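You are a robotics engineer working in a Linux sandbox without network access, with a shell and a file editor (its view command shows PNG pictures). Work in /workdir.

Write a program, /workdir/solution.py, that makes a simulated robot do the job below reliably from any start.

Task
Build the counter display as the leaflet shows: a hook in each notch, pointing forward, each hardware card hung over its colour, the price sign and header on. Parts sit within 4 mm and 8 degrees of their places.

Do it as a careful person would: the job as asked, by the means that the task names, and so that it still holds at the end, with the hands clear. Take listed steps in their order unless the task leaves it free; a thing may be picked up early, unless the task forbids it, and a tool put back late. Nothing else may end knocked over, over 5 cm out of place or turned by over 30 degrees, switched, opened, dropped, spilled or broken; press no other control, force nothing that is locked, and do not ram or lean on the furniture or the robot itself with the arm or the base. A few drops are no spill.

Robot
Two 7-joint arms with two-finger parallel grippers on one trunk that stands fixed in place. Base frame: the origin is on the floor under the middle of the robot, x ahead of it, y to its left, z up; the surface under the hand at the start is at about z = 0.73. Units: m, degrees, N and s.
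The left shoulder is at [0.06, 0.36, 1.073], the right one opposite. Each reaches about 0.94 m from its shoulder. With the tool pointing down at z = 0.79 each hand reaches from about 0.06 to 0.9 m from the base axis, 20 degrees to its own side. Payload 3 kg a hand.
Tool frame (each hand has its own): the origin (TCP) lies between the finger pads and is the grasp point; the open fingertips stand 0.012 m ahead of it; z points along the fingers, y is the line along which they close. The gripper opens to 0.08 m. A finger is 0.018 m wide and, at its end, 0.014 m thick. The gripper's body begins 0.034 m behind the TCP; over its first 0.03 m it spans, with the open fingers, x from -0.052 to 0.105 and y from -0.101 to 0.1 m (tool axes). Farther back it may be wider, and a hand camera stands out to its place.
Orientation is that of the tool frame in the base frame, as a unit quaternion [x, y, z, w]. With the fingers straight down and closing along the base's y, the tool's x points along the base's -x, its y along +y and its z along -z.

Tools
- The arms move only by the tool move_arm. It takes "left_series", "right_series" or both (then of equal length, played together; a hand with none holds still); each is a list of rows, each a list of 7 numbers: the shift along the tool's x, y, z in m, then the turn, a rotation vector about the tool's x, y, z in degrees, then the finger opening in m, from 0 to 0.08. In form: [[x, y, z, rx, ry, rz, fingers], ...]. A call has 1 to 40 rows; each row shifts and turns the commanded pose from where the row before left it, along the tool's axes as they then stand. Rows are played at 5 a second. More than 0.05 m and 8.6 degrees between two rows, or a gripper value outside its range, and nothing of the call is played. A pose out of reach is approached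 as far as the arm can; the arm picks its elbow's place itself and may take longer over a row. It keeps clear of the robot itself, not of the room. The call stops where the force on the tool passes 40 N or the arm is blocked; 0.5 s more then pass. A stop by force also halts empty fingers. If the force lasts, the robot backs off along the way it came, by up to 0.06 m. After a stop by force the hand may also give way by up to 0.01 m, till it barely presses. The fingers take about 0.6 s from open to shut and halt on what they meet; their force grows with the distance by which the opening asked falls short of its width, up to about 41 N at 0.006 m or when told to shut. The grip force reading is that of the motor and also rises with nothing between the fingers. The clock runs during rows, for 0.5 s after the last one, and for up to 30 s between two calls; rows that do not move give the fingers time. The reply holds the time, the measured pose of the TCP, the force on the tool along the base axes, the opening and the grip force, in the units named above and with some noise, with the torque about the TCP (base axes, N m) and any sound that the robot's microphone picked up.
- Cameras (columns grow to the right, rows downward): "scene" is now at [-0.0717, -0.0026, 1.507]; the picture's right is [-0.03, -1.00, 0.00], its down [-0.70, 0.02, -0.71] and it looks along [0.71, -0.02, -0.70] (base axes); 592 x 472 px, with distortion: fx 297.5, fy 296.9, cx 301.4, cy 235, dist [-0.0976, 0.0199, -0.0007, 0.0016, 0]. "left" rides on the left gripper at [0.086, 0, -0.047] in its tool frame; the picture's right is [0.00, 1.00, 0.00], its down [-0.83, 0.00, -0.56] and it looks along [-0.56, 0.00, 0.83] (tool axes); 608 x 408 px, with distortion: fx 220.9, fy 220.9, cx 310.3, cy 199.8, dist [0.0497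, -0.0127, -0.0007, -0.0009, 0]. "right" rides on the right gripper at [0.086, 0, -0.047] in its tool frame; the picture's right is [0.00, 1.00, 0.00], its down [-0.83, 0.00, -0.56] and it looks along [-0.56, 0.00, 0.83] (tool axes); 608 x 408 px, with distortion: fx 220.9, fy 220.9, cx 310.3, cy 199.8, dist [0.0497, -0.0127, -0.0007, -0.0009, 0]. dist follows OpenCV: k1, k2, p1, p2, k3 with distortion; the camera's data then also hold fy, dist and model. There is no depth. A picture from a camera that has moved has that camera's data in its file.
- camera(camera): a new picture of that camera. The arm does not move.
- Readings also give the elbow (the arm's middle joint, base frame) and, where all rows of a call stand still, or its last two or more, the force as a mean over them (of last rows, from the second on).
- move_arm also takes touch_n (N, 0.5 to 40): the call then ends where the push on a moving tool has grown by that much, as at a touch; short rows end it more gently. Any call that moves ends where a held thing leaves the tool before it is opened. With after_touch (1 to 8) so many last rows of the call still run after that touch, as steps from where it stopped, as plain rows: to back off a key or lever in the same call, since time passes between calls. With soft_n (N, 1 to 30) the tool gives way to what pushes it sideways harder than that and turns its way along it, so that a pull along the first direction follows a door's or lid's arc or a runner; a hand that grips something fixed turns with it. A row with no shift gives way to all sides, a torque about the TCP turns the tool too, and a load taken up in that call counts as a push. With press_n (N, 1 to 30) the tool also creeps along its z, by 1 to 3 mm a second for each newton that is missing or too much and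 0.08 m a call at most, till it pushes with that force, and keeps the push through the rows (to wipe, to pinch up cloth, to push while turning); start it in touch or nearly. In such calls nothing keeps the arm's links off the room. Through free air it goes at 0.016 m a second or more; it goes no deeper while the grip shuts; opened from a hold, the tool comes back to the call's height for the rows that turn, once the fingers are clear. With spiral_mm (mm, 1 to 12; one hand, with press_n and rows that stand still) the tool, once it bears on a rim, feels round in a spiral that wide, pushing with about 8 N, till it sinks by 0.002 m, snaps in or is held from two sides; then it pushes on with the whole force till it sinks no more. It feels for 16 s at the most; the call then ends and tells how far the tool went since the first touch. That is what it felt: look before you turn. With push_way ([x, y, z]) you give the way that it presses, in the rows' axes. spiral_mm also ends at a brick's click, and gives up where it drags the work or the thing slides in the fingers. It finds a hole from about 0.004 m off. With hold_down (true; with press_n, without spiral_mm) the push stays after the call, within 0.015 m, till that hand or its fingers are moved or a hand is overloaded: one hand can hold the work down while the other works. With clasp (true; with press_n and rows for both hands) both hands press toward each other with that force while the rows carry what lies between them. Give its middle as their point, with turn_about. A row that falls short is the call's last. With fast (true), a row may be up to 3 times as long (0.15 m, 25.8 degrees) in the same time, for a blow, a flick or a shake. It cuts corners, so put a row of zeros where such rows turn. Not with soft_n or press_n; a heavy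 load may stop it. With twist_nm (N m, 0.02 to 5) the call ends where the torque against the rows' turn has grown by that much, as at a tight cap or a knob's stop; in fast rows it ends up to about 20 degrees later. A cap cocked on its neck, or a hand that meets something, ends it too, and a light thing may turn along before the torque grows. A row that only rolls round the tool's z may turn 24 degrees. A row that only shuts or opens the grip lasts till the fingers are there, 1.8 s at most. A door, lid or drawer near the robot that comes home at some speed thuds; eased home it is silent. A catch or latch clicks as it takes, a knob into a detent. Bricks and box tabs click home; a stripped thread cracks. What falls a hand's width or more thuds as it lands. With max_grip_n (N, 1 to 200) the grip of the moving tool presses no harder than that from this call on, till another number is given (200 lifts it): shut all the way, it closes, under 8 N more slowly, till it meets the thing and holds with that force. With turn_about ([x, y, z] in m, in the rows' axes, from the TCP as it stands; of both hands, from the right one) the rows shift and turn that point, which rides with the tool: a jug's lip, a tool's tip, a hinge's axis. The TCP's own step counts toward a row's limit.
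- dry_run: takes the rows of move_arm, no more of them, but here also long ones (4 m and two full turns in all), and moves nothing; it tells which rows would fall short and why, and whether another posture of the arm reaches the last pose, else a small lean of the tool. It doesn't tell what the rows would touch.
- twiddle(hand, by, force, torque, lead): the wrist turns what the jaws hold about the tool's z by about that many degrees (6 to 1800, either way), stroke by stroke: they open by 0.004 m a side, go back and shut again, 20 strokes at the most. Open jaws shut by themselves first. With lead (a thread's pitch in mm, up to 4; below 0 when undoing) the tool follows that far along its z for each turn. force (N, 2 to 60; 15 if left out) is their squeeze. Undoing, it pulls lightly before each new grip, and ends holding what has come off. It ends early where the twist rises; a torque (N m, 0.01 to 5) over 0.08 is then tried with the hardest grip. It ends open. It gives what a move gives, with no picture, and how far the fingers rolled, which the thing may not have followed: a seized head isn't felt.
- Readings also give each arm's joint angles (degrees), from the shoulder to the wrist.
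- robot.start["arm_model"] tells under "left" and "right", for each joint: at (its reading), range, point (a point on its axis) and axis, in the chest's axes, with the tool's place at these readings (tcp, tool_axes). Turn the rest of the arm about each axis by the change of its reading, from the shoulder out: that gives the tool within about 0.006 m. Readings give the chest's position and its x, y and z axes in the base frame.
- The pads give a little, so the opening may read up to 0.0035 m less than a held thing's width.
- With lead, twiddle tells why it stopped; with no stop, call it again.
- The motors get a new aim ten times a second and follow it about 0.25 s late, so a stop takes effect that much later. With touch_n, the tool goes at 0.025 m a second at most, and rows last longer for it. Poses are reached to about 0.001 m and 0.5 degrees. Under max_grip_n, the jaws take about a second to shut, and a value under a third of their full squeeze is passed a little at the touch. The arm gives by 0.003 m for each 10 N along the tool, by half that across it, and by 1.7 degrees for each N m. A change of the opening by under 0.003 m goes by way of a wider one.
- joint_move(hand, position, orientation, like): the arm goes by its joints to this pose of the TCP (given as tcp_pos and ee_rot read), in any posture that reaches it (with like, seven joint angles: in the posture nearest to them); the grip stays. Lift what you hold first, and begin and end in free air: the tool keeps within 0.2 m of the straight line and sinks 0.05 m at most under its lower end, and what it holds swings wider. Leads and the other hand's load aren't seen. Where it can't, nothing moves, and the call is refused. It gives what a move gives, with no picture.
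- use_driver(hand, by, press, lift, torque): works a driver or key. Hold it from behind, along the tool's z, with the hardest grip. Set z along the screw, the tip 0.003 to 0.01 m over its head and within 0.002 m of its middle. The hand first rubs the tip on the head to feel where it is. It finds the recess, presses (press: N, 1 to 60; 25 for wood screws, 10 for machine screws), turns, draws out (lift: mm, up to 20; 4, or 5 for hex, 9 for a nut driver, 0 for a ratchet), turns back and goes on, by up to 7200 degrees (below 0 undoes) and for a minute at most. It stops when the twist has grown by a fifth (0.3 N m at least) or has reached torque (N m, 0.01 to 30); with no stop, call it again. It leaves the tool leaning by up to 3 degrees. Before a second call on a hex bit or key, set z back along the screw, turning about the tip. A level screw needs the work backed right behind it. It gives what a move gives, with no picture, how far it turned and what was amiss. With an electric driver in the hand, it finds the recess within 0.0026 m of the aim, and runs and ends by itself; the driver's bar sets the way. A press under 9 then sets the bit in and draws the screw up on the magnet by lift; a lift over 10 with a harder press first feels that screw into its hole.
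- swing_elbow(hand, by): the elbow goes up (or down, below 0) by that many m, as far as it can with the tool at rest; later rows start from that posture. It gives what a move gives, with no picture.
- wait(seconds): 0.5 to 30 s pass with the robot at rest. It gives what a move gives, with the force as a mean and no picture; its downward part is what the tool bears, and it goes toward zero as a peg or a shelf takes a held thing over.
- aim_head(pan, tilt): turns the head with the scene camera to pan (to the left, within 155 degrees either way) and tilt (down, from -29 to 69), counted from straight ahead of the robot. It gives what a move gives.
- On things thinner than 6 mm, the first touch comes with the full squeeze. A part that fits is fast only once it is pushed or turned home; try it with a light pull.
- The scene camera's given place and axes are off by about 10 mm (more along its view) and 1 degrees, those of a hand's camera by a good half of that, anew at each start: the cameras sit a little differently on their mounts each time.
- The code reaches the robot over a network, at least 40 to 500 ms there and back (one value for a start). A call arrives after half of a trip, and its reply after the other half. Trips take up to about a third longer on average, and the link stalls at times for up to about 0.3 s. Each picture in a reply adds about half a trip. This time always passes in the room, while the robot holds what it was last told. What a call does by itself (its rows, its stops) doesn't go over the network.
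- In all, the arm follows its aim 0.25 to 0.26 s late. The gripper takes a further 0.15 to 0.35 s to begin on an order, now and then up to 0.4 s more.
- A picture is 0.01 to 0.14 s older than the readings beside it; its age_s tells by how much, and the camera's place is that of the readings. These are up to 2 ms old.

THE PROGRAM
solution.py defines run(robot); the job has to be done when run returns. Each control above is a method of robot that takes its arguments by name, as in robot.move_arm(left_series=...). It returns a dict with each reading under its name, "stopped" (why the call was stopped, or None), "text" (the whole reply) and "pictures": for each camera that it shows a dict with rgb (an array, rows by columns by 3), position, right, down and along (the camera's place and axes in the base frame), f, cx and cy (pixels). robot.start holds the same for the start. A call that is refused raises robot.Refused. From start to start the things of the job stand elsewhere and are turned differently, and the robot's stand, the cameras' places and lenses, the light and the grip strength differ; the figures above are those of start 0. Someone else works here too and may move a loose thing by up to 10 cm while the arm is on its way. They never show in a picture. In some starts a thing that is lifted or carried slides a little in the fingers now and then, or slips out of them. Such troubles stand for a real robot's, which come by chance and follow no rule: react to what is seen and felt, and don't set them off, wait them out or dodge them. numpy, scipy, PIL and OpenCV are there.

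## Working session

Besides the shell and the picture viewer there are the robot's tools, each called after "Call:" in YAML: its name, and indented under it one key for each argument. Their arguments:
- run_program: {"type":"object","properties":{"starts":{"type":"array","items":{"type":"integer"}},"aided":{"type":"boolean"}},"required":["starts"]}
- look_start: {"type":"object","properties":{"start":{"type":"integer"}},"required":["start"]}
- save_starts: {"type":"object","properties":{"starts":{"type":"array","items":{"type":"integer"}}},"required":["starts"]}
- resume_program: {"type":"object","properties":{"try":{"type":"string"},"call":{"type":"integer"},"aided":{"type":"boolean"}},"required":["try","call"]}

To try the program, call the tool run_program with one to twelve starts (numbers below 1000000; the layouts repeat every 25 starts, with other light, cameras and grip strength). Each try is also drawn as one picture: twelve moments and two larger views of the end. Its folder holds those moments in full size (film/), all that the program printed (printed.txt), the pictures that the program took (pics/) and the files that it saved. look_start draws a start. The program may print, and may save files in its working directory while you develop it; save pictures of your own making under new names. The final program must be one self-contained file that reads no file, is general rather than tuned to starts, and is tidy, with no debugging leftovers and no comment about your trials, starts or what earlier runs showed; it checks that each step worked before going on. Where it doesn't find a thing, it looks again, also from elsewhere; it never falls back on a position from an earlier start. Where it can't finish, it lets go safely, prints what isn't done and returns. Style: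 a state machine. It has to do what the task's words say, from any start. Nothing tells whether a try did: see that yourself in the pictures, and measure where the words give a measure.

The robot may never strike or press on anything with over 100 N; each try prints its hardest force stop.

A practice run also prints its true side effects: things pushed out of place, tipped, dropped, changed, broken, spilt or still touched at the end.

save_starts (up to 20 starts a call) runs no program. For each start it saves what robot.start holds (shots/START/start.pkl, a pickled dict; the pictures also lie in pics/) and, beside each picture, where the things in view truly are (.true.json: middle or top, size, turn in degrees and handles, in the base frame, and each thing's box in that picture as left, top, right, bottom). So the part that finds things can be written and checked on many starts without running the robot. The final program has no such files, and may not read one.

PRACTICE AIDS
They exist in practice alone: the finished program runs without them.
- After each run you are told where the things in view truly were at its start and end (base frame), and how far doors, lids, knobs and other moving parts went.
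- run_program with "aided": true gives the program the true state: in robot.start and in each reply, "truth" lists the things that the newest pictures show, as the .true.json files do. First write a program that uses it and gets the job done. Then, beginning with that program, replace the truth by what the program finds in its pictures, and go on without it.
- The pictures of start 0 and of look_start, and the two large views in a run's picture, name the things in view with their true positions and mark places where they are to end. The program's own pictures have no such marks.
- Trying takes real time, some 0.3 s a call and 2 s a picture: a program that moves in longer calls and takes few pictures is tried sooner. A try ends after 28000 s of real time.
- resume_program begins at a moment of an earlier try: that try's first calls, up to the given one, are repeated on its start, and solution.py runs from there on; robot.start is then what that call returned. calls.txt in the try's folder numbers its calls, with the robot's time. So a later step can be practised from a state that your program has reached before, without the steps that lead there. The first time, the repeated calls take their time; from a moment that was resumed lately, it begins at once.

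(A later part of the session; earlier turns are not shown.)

```bash
cd /workdir && cat src/e_view.py
```

```text
# ---------------------------------------------------------------- pictures and edge fitting

# Each paint as it looks in shade and in full light, with the light made neutral.
PALETTE = {Paint.BOARD: ((121, 99, 65), (148, 125, 88)), Paint.TABLE: ((70, 81, 70), (82, 102, 94)),
           Paint.TEAL: ((29, 38, 34), (44, 61, 63)), Paint.ORANGE: ((45, 12, 3), (120, 50, 20)),
           Paint.BROWN: ((54, 34, 17), (84, 59, 36)), Paint.WHITE: ((137, 127, 105), (189, 187, 171)),
           Paint.BLACK: ((20, 17, 14), (34, 33, 32)), Paint.STEEL: ((96, 81, 63), (136, 123, 107)),
           Paint.RED: ((154, 24, 20), (142, 52, 50)), Paint.YELLOW: ((201, 169, 26), (190, 167, 60)),
           Paint.BLUE: ((33, 70, 150), (56, 86, 148)), Paint.GREEN: ((38, 102, 48), (60, 110, 70)),
           Paint.DIGITS: ((105, 40, 32), (150, 112, 98))}
NEAR = 0.17


def colour_features(rgb):
    """Brightness, red against green and yellow against blue, all as logarithms."""
    return np.log(np.float32(rgb) + 6) @ np.float32([[1 / 3, 1, 0.5], [1 / 3, -1, 0.5], [1 / 3, 0, -1]])


def colour_model(paint):
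    """Middle of a paint's colours and the matrix that scales their scatter to one."""
    if paint is Paint.ANY:
        return np.float32([4.3, 0, 0.2]), np.diag(np.float32([1.2, 3, 2.5]))
    dull, bright = colour_features(PALETTE[paint])
    middle, span = (dull + bright) / 2, (bright - dull) / 2
    vivid = 1 + np.linalg.norm(middle[1:])
    scatter = np.diag([0.25, 0.04 * vivid, 0.06 * vivid]) ** 2 + np.outer(span, span)
    return middle, np.linalg.cholesky(np.linalg.inv(scatter)).astype(np.float32)


MIDDLES, SCALES = map(np.array, zip(*map(colour_model, (Paint.ANY, *PALETTE))))


def given_pose(picture):
    axes = np.column_stack([picture["right"], picture["down"], picture["along"]])
    return pose(picture["position"], Rotation.from_matrix(axes).as_matrix())


class Lens:
    """A camera; `correction` tells how it truly sits, relative to the place that its pictures give."""

    def __init__(self, picture):
        self.height, self.width = picture["rgb"].shape[:2]
        self.focus = np.array([picture["f"], picture.get("fy", picture["f"])])
        self.centre = np.array([picture["cx"], picture["cy"]])
        self.dist = np.array(picture.get("dist", np.zeros(5)), float)
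        self.correction, self.balance = np.eye(4), np.zeros(3, np.float32)
        pixels = np.stack(np.meshgrid(np.arange(0, self.width, 2), np.arange(0, self.height, 2)), -1) + 0.5
        self.grid = np.ascontiguousarray(self.rays(pixels).T.reshape(3, *pixels.shape[:2]), np.float32)

    def rays(self, pixels):
        matrix = np.array([[self.focus[0], 0, self.centre[0]], [0, self.focus[1], self.centre[1]], [0, 0, 1]])
        flat = cv2.undistortPoints(np.asarray(pixels, float).reshape(-1, 1, 2), matrix, self.dist)[:, 0]
        return unit(np.c_[flat, np.ones(len(flat))])

    def project(self, x, y, z):
        """Columns and rows of points in the camera's frame, and which of them fall inside the picture."""
        k1, k2, p1, p2, k3 = self.dist.tolist()
        (fx, fy), (cx, cy) = self.focus.tolist(), self.centre.tolist()
        depth = np.maximum(z, 1e-3)
        x, y = x / depth, y / depth
        r2 = np.minimum(x * x + y * y, 3.5)
        radial = 1 + r2 * (k1 + r2 * (k2 + r2 * k3)) + 2 * (p1 * y + p2 * x)
        u, v = (x * radial + p2 * r2) * fx + cx, (y * radial + p1 * r2) * fy + cy
        return u, v, (z > 0.015) & (u > 2) & (v > 2) & (u < self.width - 3) & (v < self.height - 3)


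class View:
    """One picture; `blockers` are the parts of the robot that it may show, `play` scales how far its pose may be off."""

    def __init__(self, picture, lens, blockers):
        self.rgb = np.ascontiguousarray(picture["rgb"][..., :3])
        self.given, self.lens, self.blockers, self.play = given_pose(picture), lens, blockers, 1.0
        self.tone = cv2.GaussianBlur((np.float32(self.rgb) / 255) ** 1.6, (0, 0), 0.5)
        self.costs = self.least_costs = None

    @property
    def camera(self):
        return self.given @ self.lens.correction

    @property
    def eye(self):
        return self.camera[:3, 3]

    def project(self, points):
        """Pixels of points in the base frame, and which of them fall inside the picture."""
        C = self.camera
        u, v, inside = self.lens.project(*np.moveaxis((points - C[:3, 3]) @ C[:3, :3], -1, 0))
        return np.stack([u, v], -1), inside

    def on_level(self, pixels, z):
        rays = self.lens.rays(pixels) @ self.camera[:3, :3].T
        return self.eye + rays * ((z - self.eye[2]) / np.minimum(rays[:, 2], -1e-3))[:, None]

    def weigh_colours(self, known):
        """Find how badly each paint explains each pixel; what is known to be in view sets the white balance."""
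        features = colour_features(self.rgb)
        paints = self.render(known + self.blockers)[1]
        plain = np.isin(paints, (Paint.BOARD, Paint.TABLE, Paint.TEAL))
        if plain.sum() > 1500:
            self.lens.balance = np.median(features[::2, ::2][plain] - MIDDLES[paints[plain]], axis=0)
        features = np.ascontiguousarray((features.reshape(-1, 3) - self.lens.balance).T)
        density = np.array([scale.diagonal().prod() * (1 + ((scale.T @ (features - middle[:, None])) ** 2).sum(0) / 5) ** -4
                            for middle, scale in zip(MIDDLES, SCALES)])
        self.costs = np.int8(-16 * np.log(0.05 + density / density.mean(0)))
        self.costs[Paint.ANY] = 0
        self.least_costs = self.costs.min(0)
        self.costs = np.vstack([self.costs, self.least_costs])
        streak = np.linalg.norm(colour_features(self.rgb) - colour_features(cv2.medianBlur(self.rgb, 11)), axis=2)
        streak = cv2.GaussianBlur(np.minimum(streak / 0.25, 1), (0, 0), 0.8).ravel()
        self.costs[Paint.STEEL] = np.minimum(self.costs[Paint.STEEL], self.least_costs + 30 - 90 * streak)

    def seen_edges(self, shape, T, others):
        """Which points on the edges of a placed shape this view shows."""
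        points, tangents = self.edges(shape, T)
        shown = np.flatnonzero(self.project(points)[1] & (np.abs((tangents * unit(points - self.eye)).sum(1)) < 0.95))
        if len(shown):
            reach = np.linalg.norm(others.halves, axis=1) + np.linalg.norm(shape.high - shape.low) / 2
            sight = along(self.eye, apply(T, shape.middle), 0.03)
            others = others.only(np.linalg.norm(others.poses[:, None, :3, 3] - sight, axis=2).min(1) < reach + 0.015)
            shown = shown[~(shape.opaque.carried(T).grown(-1e-4) + others).hide(points[shown], self.eye)]
        return shown

    def edges(self, shape, T, which=slice(None)):
        """Points on the edges of a placed shape, those of rods on their rims as seen from here, and their tangents."""
        points, tangents = apply(T, shape.points[which]), shape.tangents[which] @ T[:3, :3].T
        return points + unit(cross(tangents, points - self.eye)) * shape.radii[which, None], tangents

    def match(self, points, tangents, reach):
        """Search across each projected edge for a step in colour, up to `reach` pixels away; close by, pixels count less.

        Gives the step's offset (pixels), its clarity (0 to 1), the offset's slopes with the point's place,
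        and the edge's scale (pixels to the metre)."""
        zoom = np.maximum(NEAR / ((points - self.eye) @ self.camera[:3, 2]), 1)[:, None, None]
        pixels = self.project(points[:, None] + 1e-5 * np.eye(4, 3, -1))[0]
        pixels, slopes = pixels[:, 0], (pixels[:, 1:] - pixels[:, :1]) / 1e-5 / zoom
        way = np.einsum("nji,nj->ni", slopes, tangents)
        scale, way = np.linalg.norm(way, axis=1), unit(way)
        normal = np.c_[-way[:, 1], way[:, 0]]
        steps = np.arange(-np.ceil(2 * reach) - 3, np.ceil(2 * reach) + 4) / 2
        profile = 0
        for side in (-1, 0, 1):
            at = np.float32(pixels[:, None] + zoom * (side * way[:, None] + steps[:, None] * normal[:, None]))
            profile = profile + cv2.remap(self.tone, at, None, cv2.INTER_CUBIC, borderMode=cv2.BORDER_REPLICATE) / 3
        change = profile[:, 2:] - profile[:, :-2]
        contrast = np.linalg.norm(change / (np.abs(profile[:, 1:-1]) + 0.015) ** 0.7, axis=2)[:, 1:-1]
        change = np.linalg.norm(change, axis=2)
        left, mid, right = change[:, :-2], change[:, 1:-1], change[:, 2:]
        steps = steps[2:-2]
        contrast *= (mid >= left) & (mid > right)
        best = (np.arange(len(points)), (contrast * np.exp(-(steps / reach) ** 2)).argmax(1))
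        left, mid, right, contrast = left[best], mid[best], right[best], contrast[best]
        offset = steps[best[1]] + 0.25 * np.clip((right - left) / np.maximum(2 * mid - left - right, 1e-9), -1, 1)
        return offset, contrast ** 2 / (contrast ** 2 + 0.13 ** 2), np.einsum("ni,nji->nj", normal, slopes), scale

    def render(self, boxes):
        """Distance and paint of the nearest box at every second pixel."""
        C = self.camera
        size = np.array(self.lens.grid.shape[1:])
        depth, paints = np.full(size, np.inf, np.float32), np.zeros(size, np.uint8)
        corners = boxes.corners()
        pixels = self.project(corners)[0][..., ::-1] / 2
        ahead = (corners - C[:3, 3]) @ C[:3, 2] > 0.01
        pad = 2 + 0.03 * np.ptp(pixels, axis=1).max(1, keepdims=True)
        whole = ~ahead.all(1, keepdims=True)
        lows = np.clip(np.where(whole, 0, pixels.min(1) - pad), 0, size).astype(int)
        highs = np.clip(np.where(whole, size, pixels.max(1) + pad), 0, size).astype(int)
        for k in np.flatnonzero(ahead.any(1) & (lows < highs).all(1)):
            window = np.s_[lows[k, 0]:highs[k, 0], lows[k, 1]:highs[k, 1]]
            seen_from = (inv(boxes.poses[k]) @ C).astype(np.float32)
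            pace = 1 / (np.tensordot(seen_from[:3, :3], self.lens.grid[(slice(None), *window)], 1) + np.float32(1e-12))
            middle, span = -seen_from[:3, 3, None, None] * pace, np.abs(pace) * np.float32(boxes.halves[k, :, None, None])
            enter, leave = (middle - span).max(0), (middle + span).min(0)
            hit = (enter < leave) & (enter > 0) & (enter < depth[window])
            depth[window][hit], paints[window][hit] = enter[hit], boxes.paints[k]
        return depth, paints


def twist_slopes(T, points, slopes):
    """How measures with these slopes at the points change as a twist of the frame T carries the points along."""
    slopes = slopes @ T[:3, :3]
    return np.c_[slopes, cross(apply(inv(T), points), slopes)]


class Guess:
    """A shape's pose that may be off by a twist of the frame `anchor` of about the size `spread`."""

    def __init__(self, shape, T, spread, anchor=None):
        self.shape, self.first, self.spread = shape, T, spread
        self.anchor = pose(apply(T, shape.middle)) if anchor is None else anchor
        self.change, self.covariance = np.zeros(6), np.diag(spread ** 2)
        self.edge_length = self.edge_support = 0.0

    def changed(self, change):
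        return self.anchor @ twist(change) @ inv(self.anchor) @ self.first

    @property
    def pose(self):
        return self.changed(self.change)

    def doubt(self, points):
        """The greatest uncertainty (m) in the place of any of these points of the shape."""
        slopes = twist_slopes(self.anchor, np.repeat(apply(self.pose, points), 3, 0), np.tile(np.eye(3), (len(points), 1)))
        return float(np.sqrt(((slopes @ self.covariance) * slopes).sum(1).reshape(-1, 3).sum(1).max()))


def pinched(shape, T, tool, mm):
    """A guess at a shape that may have slid between the pads of a tool by about so many mm."""
    return Guess(shape, T, spread_of((mm, 0.4, mm), (0.6, 1.5 * mm, 0.6)), tool)


def adjust(guesses, views, others, reaches=(3, 2, 2, 1.5, 1.2), lenses=()):
    """Fit the guesses, and how the named lenses sit, to the edges in the views.

    Each view may be slightly off as well; gives copies of them that are set right."""
    spreads = np.array([guess.spread for guess in guesses] + [spread_of(20, 2)] * len(lenses)
                       + [spread_of(0.4, 0.05) * view.play for view in views])
    state = np.zeros_like(spreads)
    state[:len(guesses)] = [guess.change for guess in guesses]
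    drifting = [copy.copy(view) for view in views]
    corrections = [lens.correction for lens in lenses]
    shown = {}
    for stage, reach in enumerate(reaches):
        H = np.diag(spreads.ravel() ** -2)
        pull = -H @ state.ravel()
        for k, guess in enumerate(guesses):
            T = guess.pose
            guess.edge_length = guess.edge_support = 0.0
            around = sum((other.shape.shown.carried(other.pose) for other in guesses if other is not guess), others)
            for n, view in enumerate(drifting):
                if stage in (0, len(reaches) // 2):
                    shown[k, n] = view.seen_edges(guess.shape, T, around.grown(-4e-4) + view.blockers)
                if not len(shown[k, n]):
                    continue
                points, tangents = view.edges(guess.shape, T, shown[k, n])
                offset, clarity, slopes, scale = view.match(points, tangents, reach)
                length = scale * guess.shape.spacing
                guess.edge_length += length.sum()
                guess.edge_support += length @ (clarity * np.exp(-(offset / 0.9) ** 2))
                weights = 1.6 * np.minimum(length, 4) * clarity / (1 + (offset / (0.3 * reach)) ** 2)
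                A = np.zeros((len(points), *state.shape))
                A[:, k] = twist_slopes(guess.anchor @ twist(guess.change), points, slopes)
                A[:, n - len(views)] = -twist_slopes(view.camera, points, slopes)
                if view.lens in lenses:
                    A[:, len(guesses) + lenses.index(view.lens)] = A[:, n - len(views)]
                A = A.reshape(len(points), -1)
                H += A.T @ (A * weights[:, None])
                pull += A.T @ (weights * offset)
        covariance = np.linalg.inv(H)
        state += (covariance @ pull).reshape(-1, 6)
        for k, guess in enumerate(guesses):
            guess.change, guess.covariance = state[k].copy(), covariance[6 * k:6 * k + 6, 6 * k:6 * k + 6]
        for lens, correction, change in zip(lenses, corrections, state[len(guesses):]):
            lens.correction = correction @ twist(change)
        for view, original, change in zip(drifting, views, state[-len(views):]):
            view.given = original.given @ twist(change)
    return drifting
```

```bash
cd /workdir && cat src/f_z_find.py; cat dev/tracer.py; cat build.py
```

```text
# ---------------------------------------------------------------- finding the plinth and the parts

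SLIDES = np.array([shift(x, 0, z) @ turn(Y, degrees) for x, z in itertools.product(np.arange(-0.02, 0.021, 0.0025), repeat=2)
                   for degrees in (0, -4, 4, -9, 9, -16, 16, -25, 25, -40, 40)])


def find_patches(view, level):
    """The board's pose and the pixels of the plinth's colour patches, if three or more of them are in view."""
    blobs = []
    for colour, y in PATCHES.items():
        mask = (view.costs[colour] == view.least_costs) & (view.least_costs < -16)
        _, _, stats, centres = cv2.connectedComponentsWithStats(np.uint8(mask).reshape(view.rgb.shape[:2]))
        for area, centre in zip(stats[1:, 4], centres[1:]):
            if area >= 6:
                spot, right, down = view.on_level(centre + np.eye(3, 2, -1), level)
                if 3e-4 < area * np.linalg.norm(np.cross(right - spot, down - spot)) < 1.8e-3:
                    blobs.append((colour, np.array([PATCH_X, y, PLINTH_TOP + 1]) / 1000, spot, centre))
    best = None
    for (first, home, spot, _), (second, other_home, other_spot, _) in itertools.combinations(blobs, 2):
        if first is second:
            continue
        row = (other_spot - spot) / (other_home - home)[1]
        if abs(np.linalg.norm(row) - 1) > 0.2 or angle(row, Y) > 45:
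            continue
        found = {}
        for colour, own_home, own_spot, centre in blobs:
            miss = np.linalg.norm(spot + row * (own_home - home)[1] - own_spot)
            if miss < found.get(colour, (0.008,))[0]:
                found[colour] = (miss, own_home, centre)
        merit = len(found) - 30 * sum(miss for miss, _, _ in found.values())
        if len(found) >= 3 and (best is None or merit > best[0]):
            board = frame((spot + other_spot) / 2, Z, np.cross(row, Z)) @ pose(-(home + other_home) / 2)
            best = (merit, board, [(own_home, centre) for _, own_home, centre in found.values()])
    return best and best[1:]


def align_patches(board, sightings):
    """Fit the board's pose and the lenses to the middles of the patches; sightings: (view, point, pixel)."""
    lenses = list(dict.fromkeys(view.lens for view, _, _ in sightings))
    corrections = [lens.correction for lens in lenses]
    spreads = np.concatenate([spread_of(50, (0.001, 0.001, 5))] + [spread_of(12, 1)] * len(lenses))

    def misses(state):
        changes = twist((state * spreads).reshape(-1, 6))
        for lens, correction, change in zip(lenses, corrections, changes[1:]):
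            lens.correction = correction @ change
        return np.concatenate([view.project(apply(board @ changes[0], point))[0] - pixel
                               for view, point, pixel in sightings] + [0.3 * state])

    state = least_squares(misses, np.zeros(len(spreads)), loss="soft_l1", f_scale=0.5).x
    misses(state)
    return board @ twist((state * spreads)[:6])


class Sight:
    """What a view shows where a part is not: the cost of each pixel's colour, and the distance behind it."""

    def __init__(self, view, others):
        self.view = view
        depth, paints = view.render(others + view.blockers)
        height, width = view.rgb.shape[:2]
        kernel, pixels = np.ones((3, 3)), np.arange(height * width)
        self.depth, *paints = [a.repeat(2, 0).repeat(2, 1)[:height, :width].ravel()
                               for a in (depth + 0.006, paints, cv2.erode(paints, kernel), cv2.dilate(paints, kernel))]
        self.costs = np.min([np.where(paint == Paint.ANY, view.least_costs + 12, view.costs[paint, pixels])
                             for paint in paints], axis=0).astype(np.int16)

    def gains(self, local, paints):
        """How much better these paints explain the pixels at points in the camera's frame, and which are in sight."""
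        u, v, inside = self.view.lens.project(*local)
        pixels = np.where(inside, np.int32(v + 0.5) * self.view.lens.width + np.int32(u + 0.5), 0)
        return (self.costs[pixels] - self.view.costs[paints, pixels]) / np.float32(16), \
            inside & ((local ** 2).sum(0) < self.depth[pixels] ** 2)

    def exposed(self, shape, T):
        """Indices of the skin points that the shape turns to the camera and does not hide itself."""
        eye = apply(inv(T), self.view.eye)
        facing = np.flatnonzero(((eye - shape.skin) * shape.normals).sum(1) > 0)
        facing = facing[self.view.project(apply(T, shape.skin[facing]))[1]]
        return facing[~shape.opaque.grown(-1e-4).hide(shape.skin[facing], eye)] if len(shape.opaque) > 1 else facing

    def score(self, shape, poses, exposed, most):
        """For each pose, the gain summed over the pixels that the shape covers, and their number."""
        which = exposed[:most]
        points, normals = np.float32(shape.skin[which]), np.float32(shape.normals[which])
        relative = np.float32(inv(self.view.camera) @ poses)
        local = (relative[:, :3, :3] @ points.T + relative[:, :3, 3:]).transpose(1, 0, 2)
        gains, seen = self.gains(local, shape.paints[which])
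        facing = np.maximum(inv(relative)[:, :3, 3] @ normals.T - (normals * points).sum(1), 0)
        areas = seen * facing / np.maximum(local[2], 0.04) ** 3
        size = shape.area * self.view.lens.focus.prod() * len(exposed) / max(len(which), 1)
        return (areas * gains).sum(1) * size, areas.sum(1) * size


class Finder:
    """Searches some views for one part: by its colours first, then by its edges."""

    def __init__(self, world, part, views):
        self.world, self.part, self.shape = world, part, part.shape
        self.others, self.obstacles = world.drawn(part), world.obstacles(part, world.leaflet)
        self.sights = [Sight(view, self.others) for view in views]
        self.random = np.random.default_rng(len(views))
        self.paint = np.bincount(self.shape.paints)[1:].argmax() + 1
        self.core = self.shape.skin[self.shape.paints == self.paint]

    def best_sights(self, T, count=5):
        """The sights that show most of the part at this pose, each with the skin points that it may show."""
        sights = [(sight, sight.exposed(self.shape, T)) for sight in self.sights]
        areas = np.array([sight.score(self.shape, T[None], exposed, 100)[1][0] for sight, exposed in sights])
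        return [sights[k] for k in np.argsort(-areas)[:count] if areas[k] > 0]

    def loosely(self, T, mm, along_itself=0.0):
        """A guess whose ends may be off by about so many mm, and that may slide by a share of its size."""
        size = 1000 * (self.shape.high - self.shape.low)
        radii = np.sqrt((size ** 2).sum() - size ** 2) / 2
        return Guess(self.shape, T, spread_of(mm + along_itself * size, np.minimum(np.degrees(1.5 * mm / radii), 15)),
                     T @ pose(self.core.mean(0)))

    def rate(self, poses, sights, most):
        """The gain at each pose, less a toll for sinking into the ground."""
        gain, area = np.sum([sight.score(self.shape, poses, exposed, most) for sight, exposed in sights], axis=0)
        return gain - 500 * area.mean() * np.maximum(self.world.sunk(self.shape, poses) - 0.001, 0)

    def climb(self, guess, sights, rounds):
        """Raise the gain by sampling round the guess, ever more closely."""
        middle, scatter = np.zeros(6), np.eye(6)
        for stage in range(rounds):
            trials = middle + self.random.standard_normal((120, 6)) @ np.linalg.cholesky(scatter).T
            trials[0] = middle
            poses = guess.changed(trials * guess.spread)
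            best = trials[np.argsort(-self.rate(poses, sights, 60 + 40 * stage))[:14]]
            steps, middle = best - middle, best.mean(0)
            scatter = 0.15 * scatter + 0.5 * np.cov(best.T) + 0.3 * steps.T @ steps / len(best) + 1e-4 * np.eye(6)
        return guess.changed(middle * guess.spread)

    def gain(self, T, sights):
        return np.sum([sight.score(self.shape, T[None], sight.exposed(self.shape, T), 2000) for sight, _ in sights],
                      axis=0)[:, 0]

    def seeds(self, count):
        """Rough poses from all over the table, the likeliest first."""
        step = 0.005
        low, high = np.array([-0.23, -0.62, -0.008]), np.array([0.28, 0.62, 0.03 + np.ptp(self.shape.corners, axis=0).max()])
        high[2] = min(high[2], 0.22)
        size = np.int32((high - low) / step)
        cells = apply(np.float32(self.world.board @ pose(low)), step * np.indices(size, np.float32).reshape(3, -1).T)
        total, weight = np.zeros(len(cells), np.float32), np.full(len(cells), 8, np.float32)
        for sight in self.sights:
            local = np.ascontiguousarray(apply(np.float32(inv(sight.view.camera)), cells).T)
            gains, seen = sight.gains(local, self.paint)
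            nearness = seen / np.maximum(local[2], 0.2) ** 2
            total += gains * nearness
            weight += nearness
        field = total / weight
        warm = np.flatnonzero(field > 0)
        field[warm[self.world.leaflet.solid.distance(cells[warm]) < 0.02]] = 0
        hot = np.flatnonzero(field > max(0.8, 0.3 * field.max()))
        hot = hot[self.obstacles.distance(cells[hot]) > -0.001]
        if not len(hot):
            return []
        trials, rests = 40000, np.array(self.part.kind.rests)
        leans = self.random.standard_normal((trials, 3)) * (1, 1, 0) * self.random.choice((0, 0, 0.15, 0.6), (trials, 1))
        R = Rotation.from_rotvec(leans) * Rotation.from_rotvec(self.random.uniform(0, 2 * np.pi, (trials, 1)) * Z)
        poses = np.tile(np.eye(4), (trials, 1, 1))
        poses[:, :3, :3] = R.as_matrix() @ rests[self.random.integers(len(rests), size=trials), :3, :3]
        poses[:, :3, 3] = (cells[self.random.choice(hot, trials)]
                           - np.einsum("nij,nj->ni", poses[:, :3, :3], self.random.choice(self.core, trials)))
        poses[:, 2, 3] += np.maximum(self.world.sunk(self.shape, poses), 0)
        on_board = np.float32(inv(self.world.board) @ poses)
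        points = on_board[:, :3, :3] @ np.float32(self.core[:40].T) + on_board[:, :3, 3:]
        index = np.int32((points - np.float32(low[:, None])) / step + 0.5).transpose(1, 0, 2)
        inside = ((index >= 0) & (index < size[:, None, None])).all(0)
        merit = np.where(inside, field[np.ravel_multi_index(index, size, mode="clip")], -2).mean(1)
        merit -= 0.5 * np.linalg.norm(leans, axis=1) + 40 * np.maximum(points[:, 2].min(1) - 0.02, 0)
        middles = poses[:, :3, :3] @ self.core.mean(0) + poses[:, :3, 3]
        seeds = []
        while len(seeds) < count and merit.max() > 0:
            best = merit.argmax()
            seeds.append(poses[best])
            merit[np.linalg.norm(middles - middles[best], axis=1) < 0.025] = -np.inf
        return seeds

    def variants(self, T):
        """Other poses in which the part might look much the same."""
        centre, size = self.core.mean(0), np.ptp(self.core, axis=0)
        found = [T]
        for R in Rotation.create_group("O").as_matrix():
            other = T @ pose(centre, R) @ pose(-centre)
            if (np.abs(np.abs(R) @ size - size).max() < 0.01
                    and all(gap(other @ twin, known)[1] > 1 for known in found for twin in self.part.kind.twins)):
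                found.append(other)
        return found[1:]

    def polish(self, guess, sights):
        adjust([guess], [sight.view for sight, _ in sights], self.others)
        guess.gain, guess.area = self.gain(guess.pose, sights)
        guess.merit = guess.gain + 12 * (guess.edge_support - 0.15 * guess.edge_length)
        guess.merit += guess.area * (0.3 * guess.pose[2, 2] - 300 * max(self.world.sunk(self.shape, guess.pose[None])[0] - 0.003, 0))
        return guess

    def supported(self, T, play):
        """Whether the part would touch something at this pose without being inside it; a rod may pass through it."""
        gaps = [self.shape.solid.gaps(T[None], boxes, 0.05)[0]
                for boxes in (self.obstacles, self.obstacles.only(self.obstacles.paints != Paint.STEEL))]
        return gaps[0] < play and gaps[1] > -play

    def trust(self, guess):
        """Above 0 for a fit that may be believed, above 1 for one beyond doubt."""
        if not guess or not guess.area:
            return -1.0
        share = (guess.edge_support - 10) / max(guess.edge_length, 1)
        return min(guess.gain / guess.area - 0.5, (share - (0.27 if self.part.colour else 0.36)) / 0.16)

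    def spun(self, T, sights, count):
        """The best of all the ways in which a hook may lie with its saddle at the same spot."""
        turns = np.array([turn(Z, degrees) for degrees in range(0, 360, 4)])
        pitches = np.array([turn(axis, degrees) for axis, degrees in ((Y, 0), (Y, 12), (Y, -12), (Y, 26), (X, 25), (X, -25))])
        R = (turns[:, None, None] @ pitches[:, None] @ HOOK.rests).reshape(-1, 4, 4)[:, :3, :3]
        centre = self.core.mean(0)
        poses = np.tile(np.eye(4), (len(R), 1, 1))
        poses[:, :3, :3], poses[:, :3, 3] = R, apply(T, centre) - R @ centre
        poses[:, 2, 3] += np.clip(self.world.sunk(self.shape, poses), -0.004, 0.004)
        gain = self.rate(poses, [(sight, np.arange(len(self.shape.skin))) for sight, _ in sights], 250)
        found = []
        for T in poses[np.argsort(-gain)[:200]]:
            if len(found) < count and all(gap(T, other)[1] > 20 for other in found):
                found.append(T)
        return found

    def straightened(self, T):
        """The pose turned about its middle till the part lies level."""
        up = max((rest[2, :3] for twin in self.part.kind.twins for rest in self.part.kind.rests @ twin), key=T[2, :3].dot)
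        middle = apply(T, self.core.mean(0))
        return pose(middle, Rotation.align_vectors([Z], [T[:3, :3] @ up])[0].as_matrix()) @ pose(-middle) @ T

    def lowered(self, T):
        """The pose moved up or down a little, to where the part would come to rest."""
        poses = np.array([moved(T, Z * rise) for rise in np.arange(-0.016, 0.008, 0.001)])
        gaps = self.shape.solid.gaps(poses, self.obstacles, 0.001)
        return poses[(gaps > min(gaps.max(), 0) - 5e-4).argmax()]

    def improve(self, best, starts, sights):
        return max([best] + [self.polish(self.loosely(T, 4), sights) for T in starts], key=lambda guess: guess.merit)

    def fit(self, T, sights):
        """The best fit near a pose, with the part turned in any way."""
        best, fits = self.polish(self.loosely(T, 4), sights), []
        for T in [T] + (self.spun(T, sights, 8) if self.part.kind is HOOK else self.variants(T)):
            own = [(sight, sight.exposed(self.shape, T)) for sight, _ in sights]
            T = self.climb(self.loosely(T, 2, 0.01), own, 5)
            fits.append((self.rate(T[None], own, 2000)[0], T))
        fits.sort(key=lambda fit: -fit[0])
        best = self.improve(best, [T for _, T in fits[:4]], sights)
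        best = self.improve(best, [self.lowered(self.straightened(T)) for T in (best.pose, *[T for _, T in fits[:2]])], sights)
< truncated lines 257-280 >
...self.best_sights(T)
            if sights:
                T = self.spun(T, sights, 1)[0] if self.part.kind is HOOK else T
                T = self.climb(self.loosely(T, 4, 0.06), [(sight, sight.exposed(self.shape, T)) for sight, _ in sights], 8)
                guess = self.polish(self.loosely(T, 4), sights)
                if guess.gain > 0 and self.supported(guess.pose, 0.012):
                    rough.append((guess.merit / guess.area, guess.pose, sights))
        fits = []
        for _, T, sights in sorted(rough, key=lambda found: -found[0])[:4]:
            guess = self.fit(T, sights)
            if self.trust(guess) > 0 and self.supported(guess.pose, 0.006):
                fits.append(guess)
                if self.trust(guess) > 1:
                    break
        return max(fits, key=self.trust, default=None)

    def shows(self):
        """Whether the views show enough of where the part is thought to be to tell if it is there."""
        T = self.part.pose
        for sight, exposed in self.best_sights(T, 1):
            facing = ((apply(inv(T), sight.view.eye) - self.shape.skin) * self.shape.normals).sum(1) > 0
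            local = apply(inv(sight.view.camera) @ T, self.shape.skin[exposed]).T
            return (sight.gains(local, self.shape.paints[exposed])[1].sum() > 0.45 * facing.sum()
                    and sight.score(self.shape, T[None], exposed, 300)[1][0] > 250)
        return False

    def follow(self, *other_poses):
        """The best fit near the part's pose or near the other poses at which it may be."""
        sights = self.best_sights(self.part.pose)
        if not sights:
            return None
        best = max((self.polish(self.loosely(T, 1.5), sights) for T in (self.part.pose, *other_poses)),
                   key=lambda guess: guess.merit)
        if self.trust(best) < 1:
            starts = [self.climb(self.loosely(self.part.pose, mm, 0.01), sights, 6) for mm in (2, 4)]
            other = self.improve(best, starts + [self.lowered(T) for T in starts], sights)
            best = other if self.trust(other) > self.trust(best) + 0.3 else best
        return self.levelled(best, sights)

    def in_hand(self, tool, width):
        """The best fit between the pads of a tool; the part is taken to have slid in them only if that fits far better."""
        near = functools.partial(pinched, self.shape, tool=tool)
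        sights = [(sight, np.arange(len(self.shape.skin))) for sight in self.sights]
        best = unmoved = self.polish(near(self.part.pose, mm=1), sights)
        poses = tool @ SLIDES @ inv(tool) @ self.part.pose
        poses = poses[np.argsort(-self.rate(poses, sights, 300))[:200]]
        starts = []
        for T in [self.part.pose, *poses[self.part.kind.pinch(inv(poses) @ tool, width)[1]]]:
            if len(starts) < 5 and all(np.abs(apply(T, self.shape.corners) - apply(other, self.shape.corners)).max() > 0.004
                                       for other in starts):
                starts.append(T)
        for T in starts:
            T = self.climb(near(T, mm=2), [(sight, sight.exposed(self.shape, T)) for sight in self.sights], 5)
            guess = self.polish(near(self.polish(near(T, mm=2), sights).pose, mm=2), sights)
            best = max(best, guess, key=lambda guess: guess.merit)
        return best if self.trust(best) > max(self.trust(unmoved), -0.3) + 0.3 else unmoved

    def leaflet(self):
        """The leaflet leans back on the table behind the board."""
        feet = np.array([self.world.board @ shift(x, y, -0.004) @ turn(Z, degrees) for degrees in range(-12, 13, 4)
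                         for x in np.arange(0.19, 0.3, 0.01) for y in np.arange(-0.2, 0.21, 0.015)])
        lean = turn(Y, LEAFLET_LEAN)
        sights = self.best_sights(feet[len(feet) // 2] @ lean, 10)
        gains = sum(sight.score(LEAFLET, feet @ lean, exposed, 300)[0] for sight, exposed in sights).reshape(7, -1)
        guesses = [Guess(LEAFLET, foot @ lean, spread_of((10, 10, 1), (0.1, 0.5, 3)), foot)
                   for foot in feet.reshape(7, -1, 4, 4)[range(7), gains.argmax(1)]]
        for guess in guesses:
            adjust([guess], [sight.view for sight, _ in sights], self.others, (12, 10, 8, 6, 4, 3, 2, 1.5))
        return max(guesses, key=lambda guess: guess.edge_support)
"""Dev wrapper: logs states, fits and truth; dumps cases and checkpoints."""
import os
for k in ('OMP_NUM_THREADS','OPENBLAS_NUM_THREADS'): os.environ[k]='1'
import sys,time,pickle,re,gzip,traceback,resource,shutil
import whole as W
from whole import *
cv2.setNumThreads(1)
np.set_printoptions(precision=1,suppress=True,linewidth=200)
U=np.array([1000]*3+[57.3]*3)
class Bot:
    def __init__(s,robot): s.r=robot; s.start=robot.start; s.Refused=robot.Refused; s.calls=0; s.pics=0; s.truth=None; s.t=0; s.out=open('moves.txt','w'); os.makedirs('img',exist_ok=True)
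    def __getattr__(s,name):
        if name.startswith('__'): raise AttributeError(name)
        def call(**k):
            s.calls+=1
            try: r=getattr(s.r,name)(**k)
            except s.Refused as e:
                print('   REFUSED',s.calls,name,str(e)[:120],file=s.out,flush=True); raise
            if name=='camera':
                s.pics+=1; s.truth=(r.get('truth') or [])+([t for t in s.truth or [] if t not in (r.get('truth') or [])] if getattr(s,'last',-9)==s.calls-1 else []); s.last=s.calls
                for c,p in r['pictures'].items():
                    p['tag']=(s.calls,c); cv2.imwrite('img/%04d_%s.png'%p['tag'],np.ascontiguousarray(p['rgb'][...,2::-1]),[cv2.IMWRITE_PNG_COMPRESSION,1])
            else:
                s.t=r['t']; h=k.get('hand') or ('left' if 'left_series' in k else 'right')
                snd=[l for l in r['text'].split('\n') if 'heard' in l.lower()]
                rows=k.get(h+'_series')
                print(s.calls,'t%.0f'%s.t,name,h,len(rows) if rows else '',np.array(r[h+'_tcp_pos'])*1000,'F',r[h+'_ft_force'],r[h+'_ft_torque'],'w %.1f'%(1000*r[h+'_grip_width']),(r['stopped'] or '')[:70],snd or '',file=s.out,flush=True)
                if snd or r['stopped'] and 'changed by as much' not in r['stopped']: print('   ! call',s.calls,name,(r['stopped'] or '')[:100],snd,flush=True)
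            return r
        return call
BOT=None
import json
OPT=json.load(open('/workdir/dev/opts.json'))
_view=View.__init__
def view_init(s,picture,*a,**k): _view(s,picture,*a,**k); s.tag=picture.get('tag')
View.__init__=view_init
def view_state(s): return dict(png=cv2.imencode('.png',s.rgb,[cv2.IMWRITE_PNG_COMPRESSION,1])[1] if KEEP else None,given=s.given,lens=s.lens,blockers=s.blockers,play=s.play,tag=s.tag,dir=getattr(s,'dir',os.getcwd()),balance=getattr(s,'balance',None))
KEEP=False
class Saver(pickle.Pickler):
    def persistent_id(s,o):
        if isinstance(o,Bot): return ('bot',)
        if isinstance(o,Kind) and o.name!='leaflet': return ('kind',o.name)
        if isinstance(o,Shape):
            for n,sh in SHAPES.items():
                if sh is o: return ('shape',n)
            return ('card',int(o.opaque.paints[0]))
        if isinstance(o,View): return ('view',view_state(o))
        if isinstance(o,np.ndarray) and o.dtype==np.float32 and o.ndim==3 and o.size>1e5: return ('grid',)
        if isinstance(o,dict) and 'pictures' in o: return ('dict',{k:v for k,v in o.items() if k!='pictures'})
KINDS={k.name:k for k in (POST,PRICE,CROSSBAR,HEADER,HOOK,CARD)}
SHAPES={**{n:k.shape for n,k in KINDS.items()},'plinth':PLINTH,'leaflet':LEAFLET}
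import functools
cards=functools.cache(lambda c:card_shape(Paint(c)))
def picture_of(st):
    return cv2.imread('%s/img/%04d_%s.png'%(st['dir'],*st['tag']))[...,::-1]
class Loader(pickle.Unpickler):
    bot=None
    def persistent_load(s,p):
        if p[0]=='bot': return s.bot
        if p[0]=='kind': return KINDS[p[1]]
        if p[0]=='shape': return SHAPES[p[1]]
        if p[0]=='card': return cards(p[1])
        if p[0]=='grid': return None
        if p[0]=='dict': return p[1]
        st=p[1]; v=View.__new__(View); v.rgb=np.ascontiguousarray(picture_of(st)); v.given,v.lens,v.blockers,v.tag,v.dir=st['given'],st['lens'],st['blockers'],st['tag'],st['dir']
        v.tone=cv2.GaussianBlur((np.float32(v.rgb)/255)**1.6,(0,0),0.5); v.costs=None; v.play=st.get('play',1.0); v.blockers.paints[v.blockers.paints==0]=Paint.ROBOT; s.views.append(v); return v
def load(path,bot=None):
    L=Loader(gzip.open(path,'rb')); L.bot=bot; L.views=[]; d=L.load(); b=d['b']
    for l in b.eyes.lenses.values():
        px=np.stack(np.meshgrid(np.arange(0,l.width,2),np.arange(0,l.height,2)),-1)+0.5
        l.grid=np.ascontiguousarray(l.rays(px).T.reshape(3,*px.shape[:2]),np.float32)
    for v in L.views: v.weigh_colours(b.world.drawn())
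    return d
def save(name,**d):
    with gzip.open(name,'wb',1) as f: Saver(f).dump(dict(b=B,truth=BOT.truth,**d))
def truth_of(part,truth):
    c=[t for t in truth or [] if all(w in t['name'] for w in part.name.split())]
    if not c or part.pose is None: return ''
    t=min(c,key=lambda t:np.linalg.norm(np.array(t['centre'])-part.middle))
    return 'err %s (yaw %s tilt %s)'%((part.middle-t['centre'])*1000,t['yaw'],t['tilt'])
def where(w,part): return 'lost' if part.pose is None else str((apply(inv(w.board),part.middle)*1000).round().astype(int))
def lean(T):
    z=T[:3,2]; return 'tilt %.0f az %.0f cam %+.1f'%(np.degrees(np.arccos(-z[2])),np.degrees(np.arctan2(z[1],z[0])),T[2,0])
def wrap(cls,name,after,before=None):
    f=getattr(cls,name)
    def g(s,*a,**k):
        pre=before and before(s,*a,**k); r=f(s,*a,**k); after(s,r,pre,*a,**k); return r
    g.__name__=name; setattr(cls,name,g)
def stats(F,g,held=False): return 'none' if not g else 'trust %.1f g/a %.1f a %.0f e %.2f/%.0f d %.1f'%(F.trust(g),g.gain/max(g.area,1),g.area,g.edge_support/max(g.edge_length,1),g.edge_length,1000*g.doubt(F.shape.corners))
def install():
    def pre_follow(F,*poses):
        if len(F.sights)<=6: save('case%04d_follow_%s.pk'%(BOT.calls,F.part.name.replace(' ','_')),part=F.part,views=[s.view for s in F.sights],poses=poses)
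    def post_follow(F,g,pre,*poses):
        if not g: print('    follow',F.part.name,'not in sight'); return
        T=F.part.pose; F.part.pose=g.pose; m=F.part.miss(T)
        if len(F.sights)<=3 or F.trust(g)<1 or m[0]>0.0015: print('    follow #%d'%BOT.calls,F.part.name,'%dv'%len(F.sights),stats(F,g),'moved %.1f %.1f'%(m[0]*1000,m[1]),truth_of(F.part,BOT.truth),flush=True)
        F.part.pose=T
    wrap(Finder,'follow',post_follow,pre_follow)
    def pre_hand(F,tool,width): save('case%04d_hand_%s.pk'%(BOT.calls,F.part.name.replace(' ','_')),part=F.part,views=[s.view for s in F.sights],tool=tool,width=width)
    def post_hand(F,g,pre,tool,width):
        T=F.part.pose; F.part.pose=g.pose
        print('    hand #%d'%BOT.calls,'%dv'%len(F.sights),stats(F,g,True),'slid',untwist(inv(tool)@g.pose@inv(T)@tool)*U,truth_of(F.part,BOT.truth),flush=True); F.part.pose=T
    wrap(Finder,'in_hand',post_hand,pre_hand)
    def post_search(F,g,pre,seeds):
        T=F.part.pose; F.part.pose=g and g.pose
        if not g or F.trust(g)<1.2 or B.surveys>1 or B.leg: print('    search',F.part.name,len(F.sights),'views',stats(F,g),where(F.world,F.part),truth_of(F.part,BOT.truth),flush=True)
        F.part.pose=T
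    wrap(Finder,'search',post_search)
    def post_gauge(E,r,pre,place,guesses):
        for part in guesses:
            S=E.world.seat(place); M=pose(part.shape.middle)
            print('    gauge %dv seat'%len(E.views),untwist(inv(E.world.board@place.home)@S)*U,'part-seat',untwist(inv(S@M)@part.like(S)@M)*U,'d %.1f'%(1000*guesses[part].doubt(part.shape.corners)),truth_of(part,BOT.truth),flush=True)
    wrap(Eyes,'gauge',post_gauge)
    def post_watch(E,r,pre,arm,site,room):
        if arm.other.parked_now(): print('    NO OBSERVER',flush=True); return
        v=(arm.other.pose@E.mounts[arm.other])[:3,3]-arm.load.middle
        print('    observer dist %.0f elev %.0f az %.0f along-y %.2f'%(1000*np.linalg.norm(v),90-angle(v,Z),np.degrees(np.arctan2(v[1],v[0])),abs(unit(v)@arm.pose[:3,1])),flush=True)
    wrap(Eyes,'watch',post_watch)
    def errand(S,r,pre,place): B._due=place.name; r or print('NO ERRAND for',place.name,flush=True)
    wrap(Strategy,'errand',errand)
    def state(name):
        f=getattr(Builder,name)
        def g(b):
            save('state%04d_%s.pk'%(BOT.calls,name),state=name)
            if b.troubles>=OPT['troubles'] or os.path.exists('/workdir/dev/STOP') or time.time()-T0>OPT['seconds']: print('ABORT'); return State.DONE
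            if name not in('choose','lift','release','route','grip','align','insert'): print('  %s #%d t=%.0f'%(name,BOT.calls,BOT.t),flush=True)
            r=f(b); w=b.world
            if name=='survey': print('  board',w.board[:3,3]*1000,'; '.join(p.name+where(w,p) for p in w.parts),flush=True)
            if name in('choose','route') and r in(State.APPROACH,State.CARRY):
                l=b.leg; d=l.destination; key=(d.place,tuple(d.pose[:2,3].round(3)))
                if name=='choose' or key!=b._key:
                    print('%s %s %s%s w%.0f%s %s (%s) -> %s (%s) real %.0f cpu %.0f'%('LEG' if name=='choose' else '  RE-ROUTE',b._due+':',l.part.name,where(w,l.part),l.grip.widths[0]*1000,'' if l.grip.firm[0] else '~' if np.allclose(l.grip.takes,l.grip.poses) else '~~',l.arm.side,lean(l.part.pose@l.grip.takes[0]),d.place.name if d.place else (apply(inv(w.board)@d.pose,l.part.shape.middle)*1000).round(),lean(d.pose@l.grip.poses[0]),time.time()-T0,time.process_time()),flush=True)
                b._key=key
            return r
        g.__name__=name; setattr(Builder,name,g)
    for s in State:
        if s is not State.DONE: state(s.name.lower())
    _feel=Arm.feel
    def feel(a,*targets,**k):
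        r=_feel(a,*targets,**k)
        if r: print('    touch #%d short'%BOT.calls,(a.pose[:3,3]-targets[-1][:3,3])*1000,'F',a.force,np.array(a.reading('ft_torque'))*100,flush=True)
        return r
    Arm.feel=feel
def run(robot):
    global BOT,B,T0
    T0=time.time(); BOT=Bot(robot); install(); shutil.copy(W.__file__,'whole_used.py'); state=State.SURVEY
    if os.path.exists('/workdir/dev/resume.txt') and robot.start['t']>0:
        d=load(open('/workdir/dev/resume.txt').read().strip(),BOT); B=d['b']; state=State[d['state'].upper()]
    else: B=Builder(BOT)
    try: B.run(state)
    finally:
        print('end t=%.0f real %.0f cpu %.0f mem %.0f calls %d pics %d troubles %d'%(BOT.t,time.time()-T0,time.process_time(),resource.getrusage(0).ru_maxrss/1024,BOT.calls,BOT.pics,B.troubles))
import glob,sys
src=''.join(open(f).read() for f in sorted(glob.glob('/workdir/src/*.py')))
if sys.argv[1:]==['final']: open('/workdir/solution.py','w').write(src)
else:
    open('/workdir/dev/whole.py','w').write(src)
    open('/workdir/solution.py','w').write("import sys; sys.path.insert(0,'/workdir/dev')\nfrom tracer import run\n")
print(len(src.split('\n')),'lines')
```

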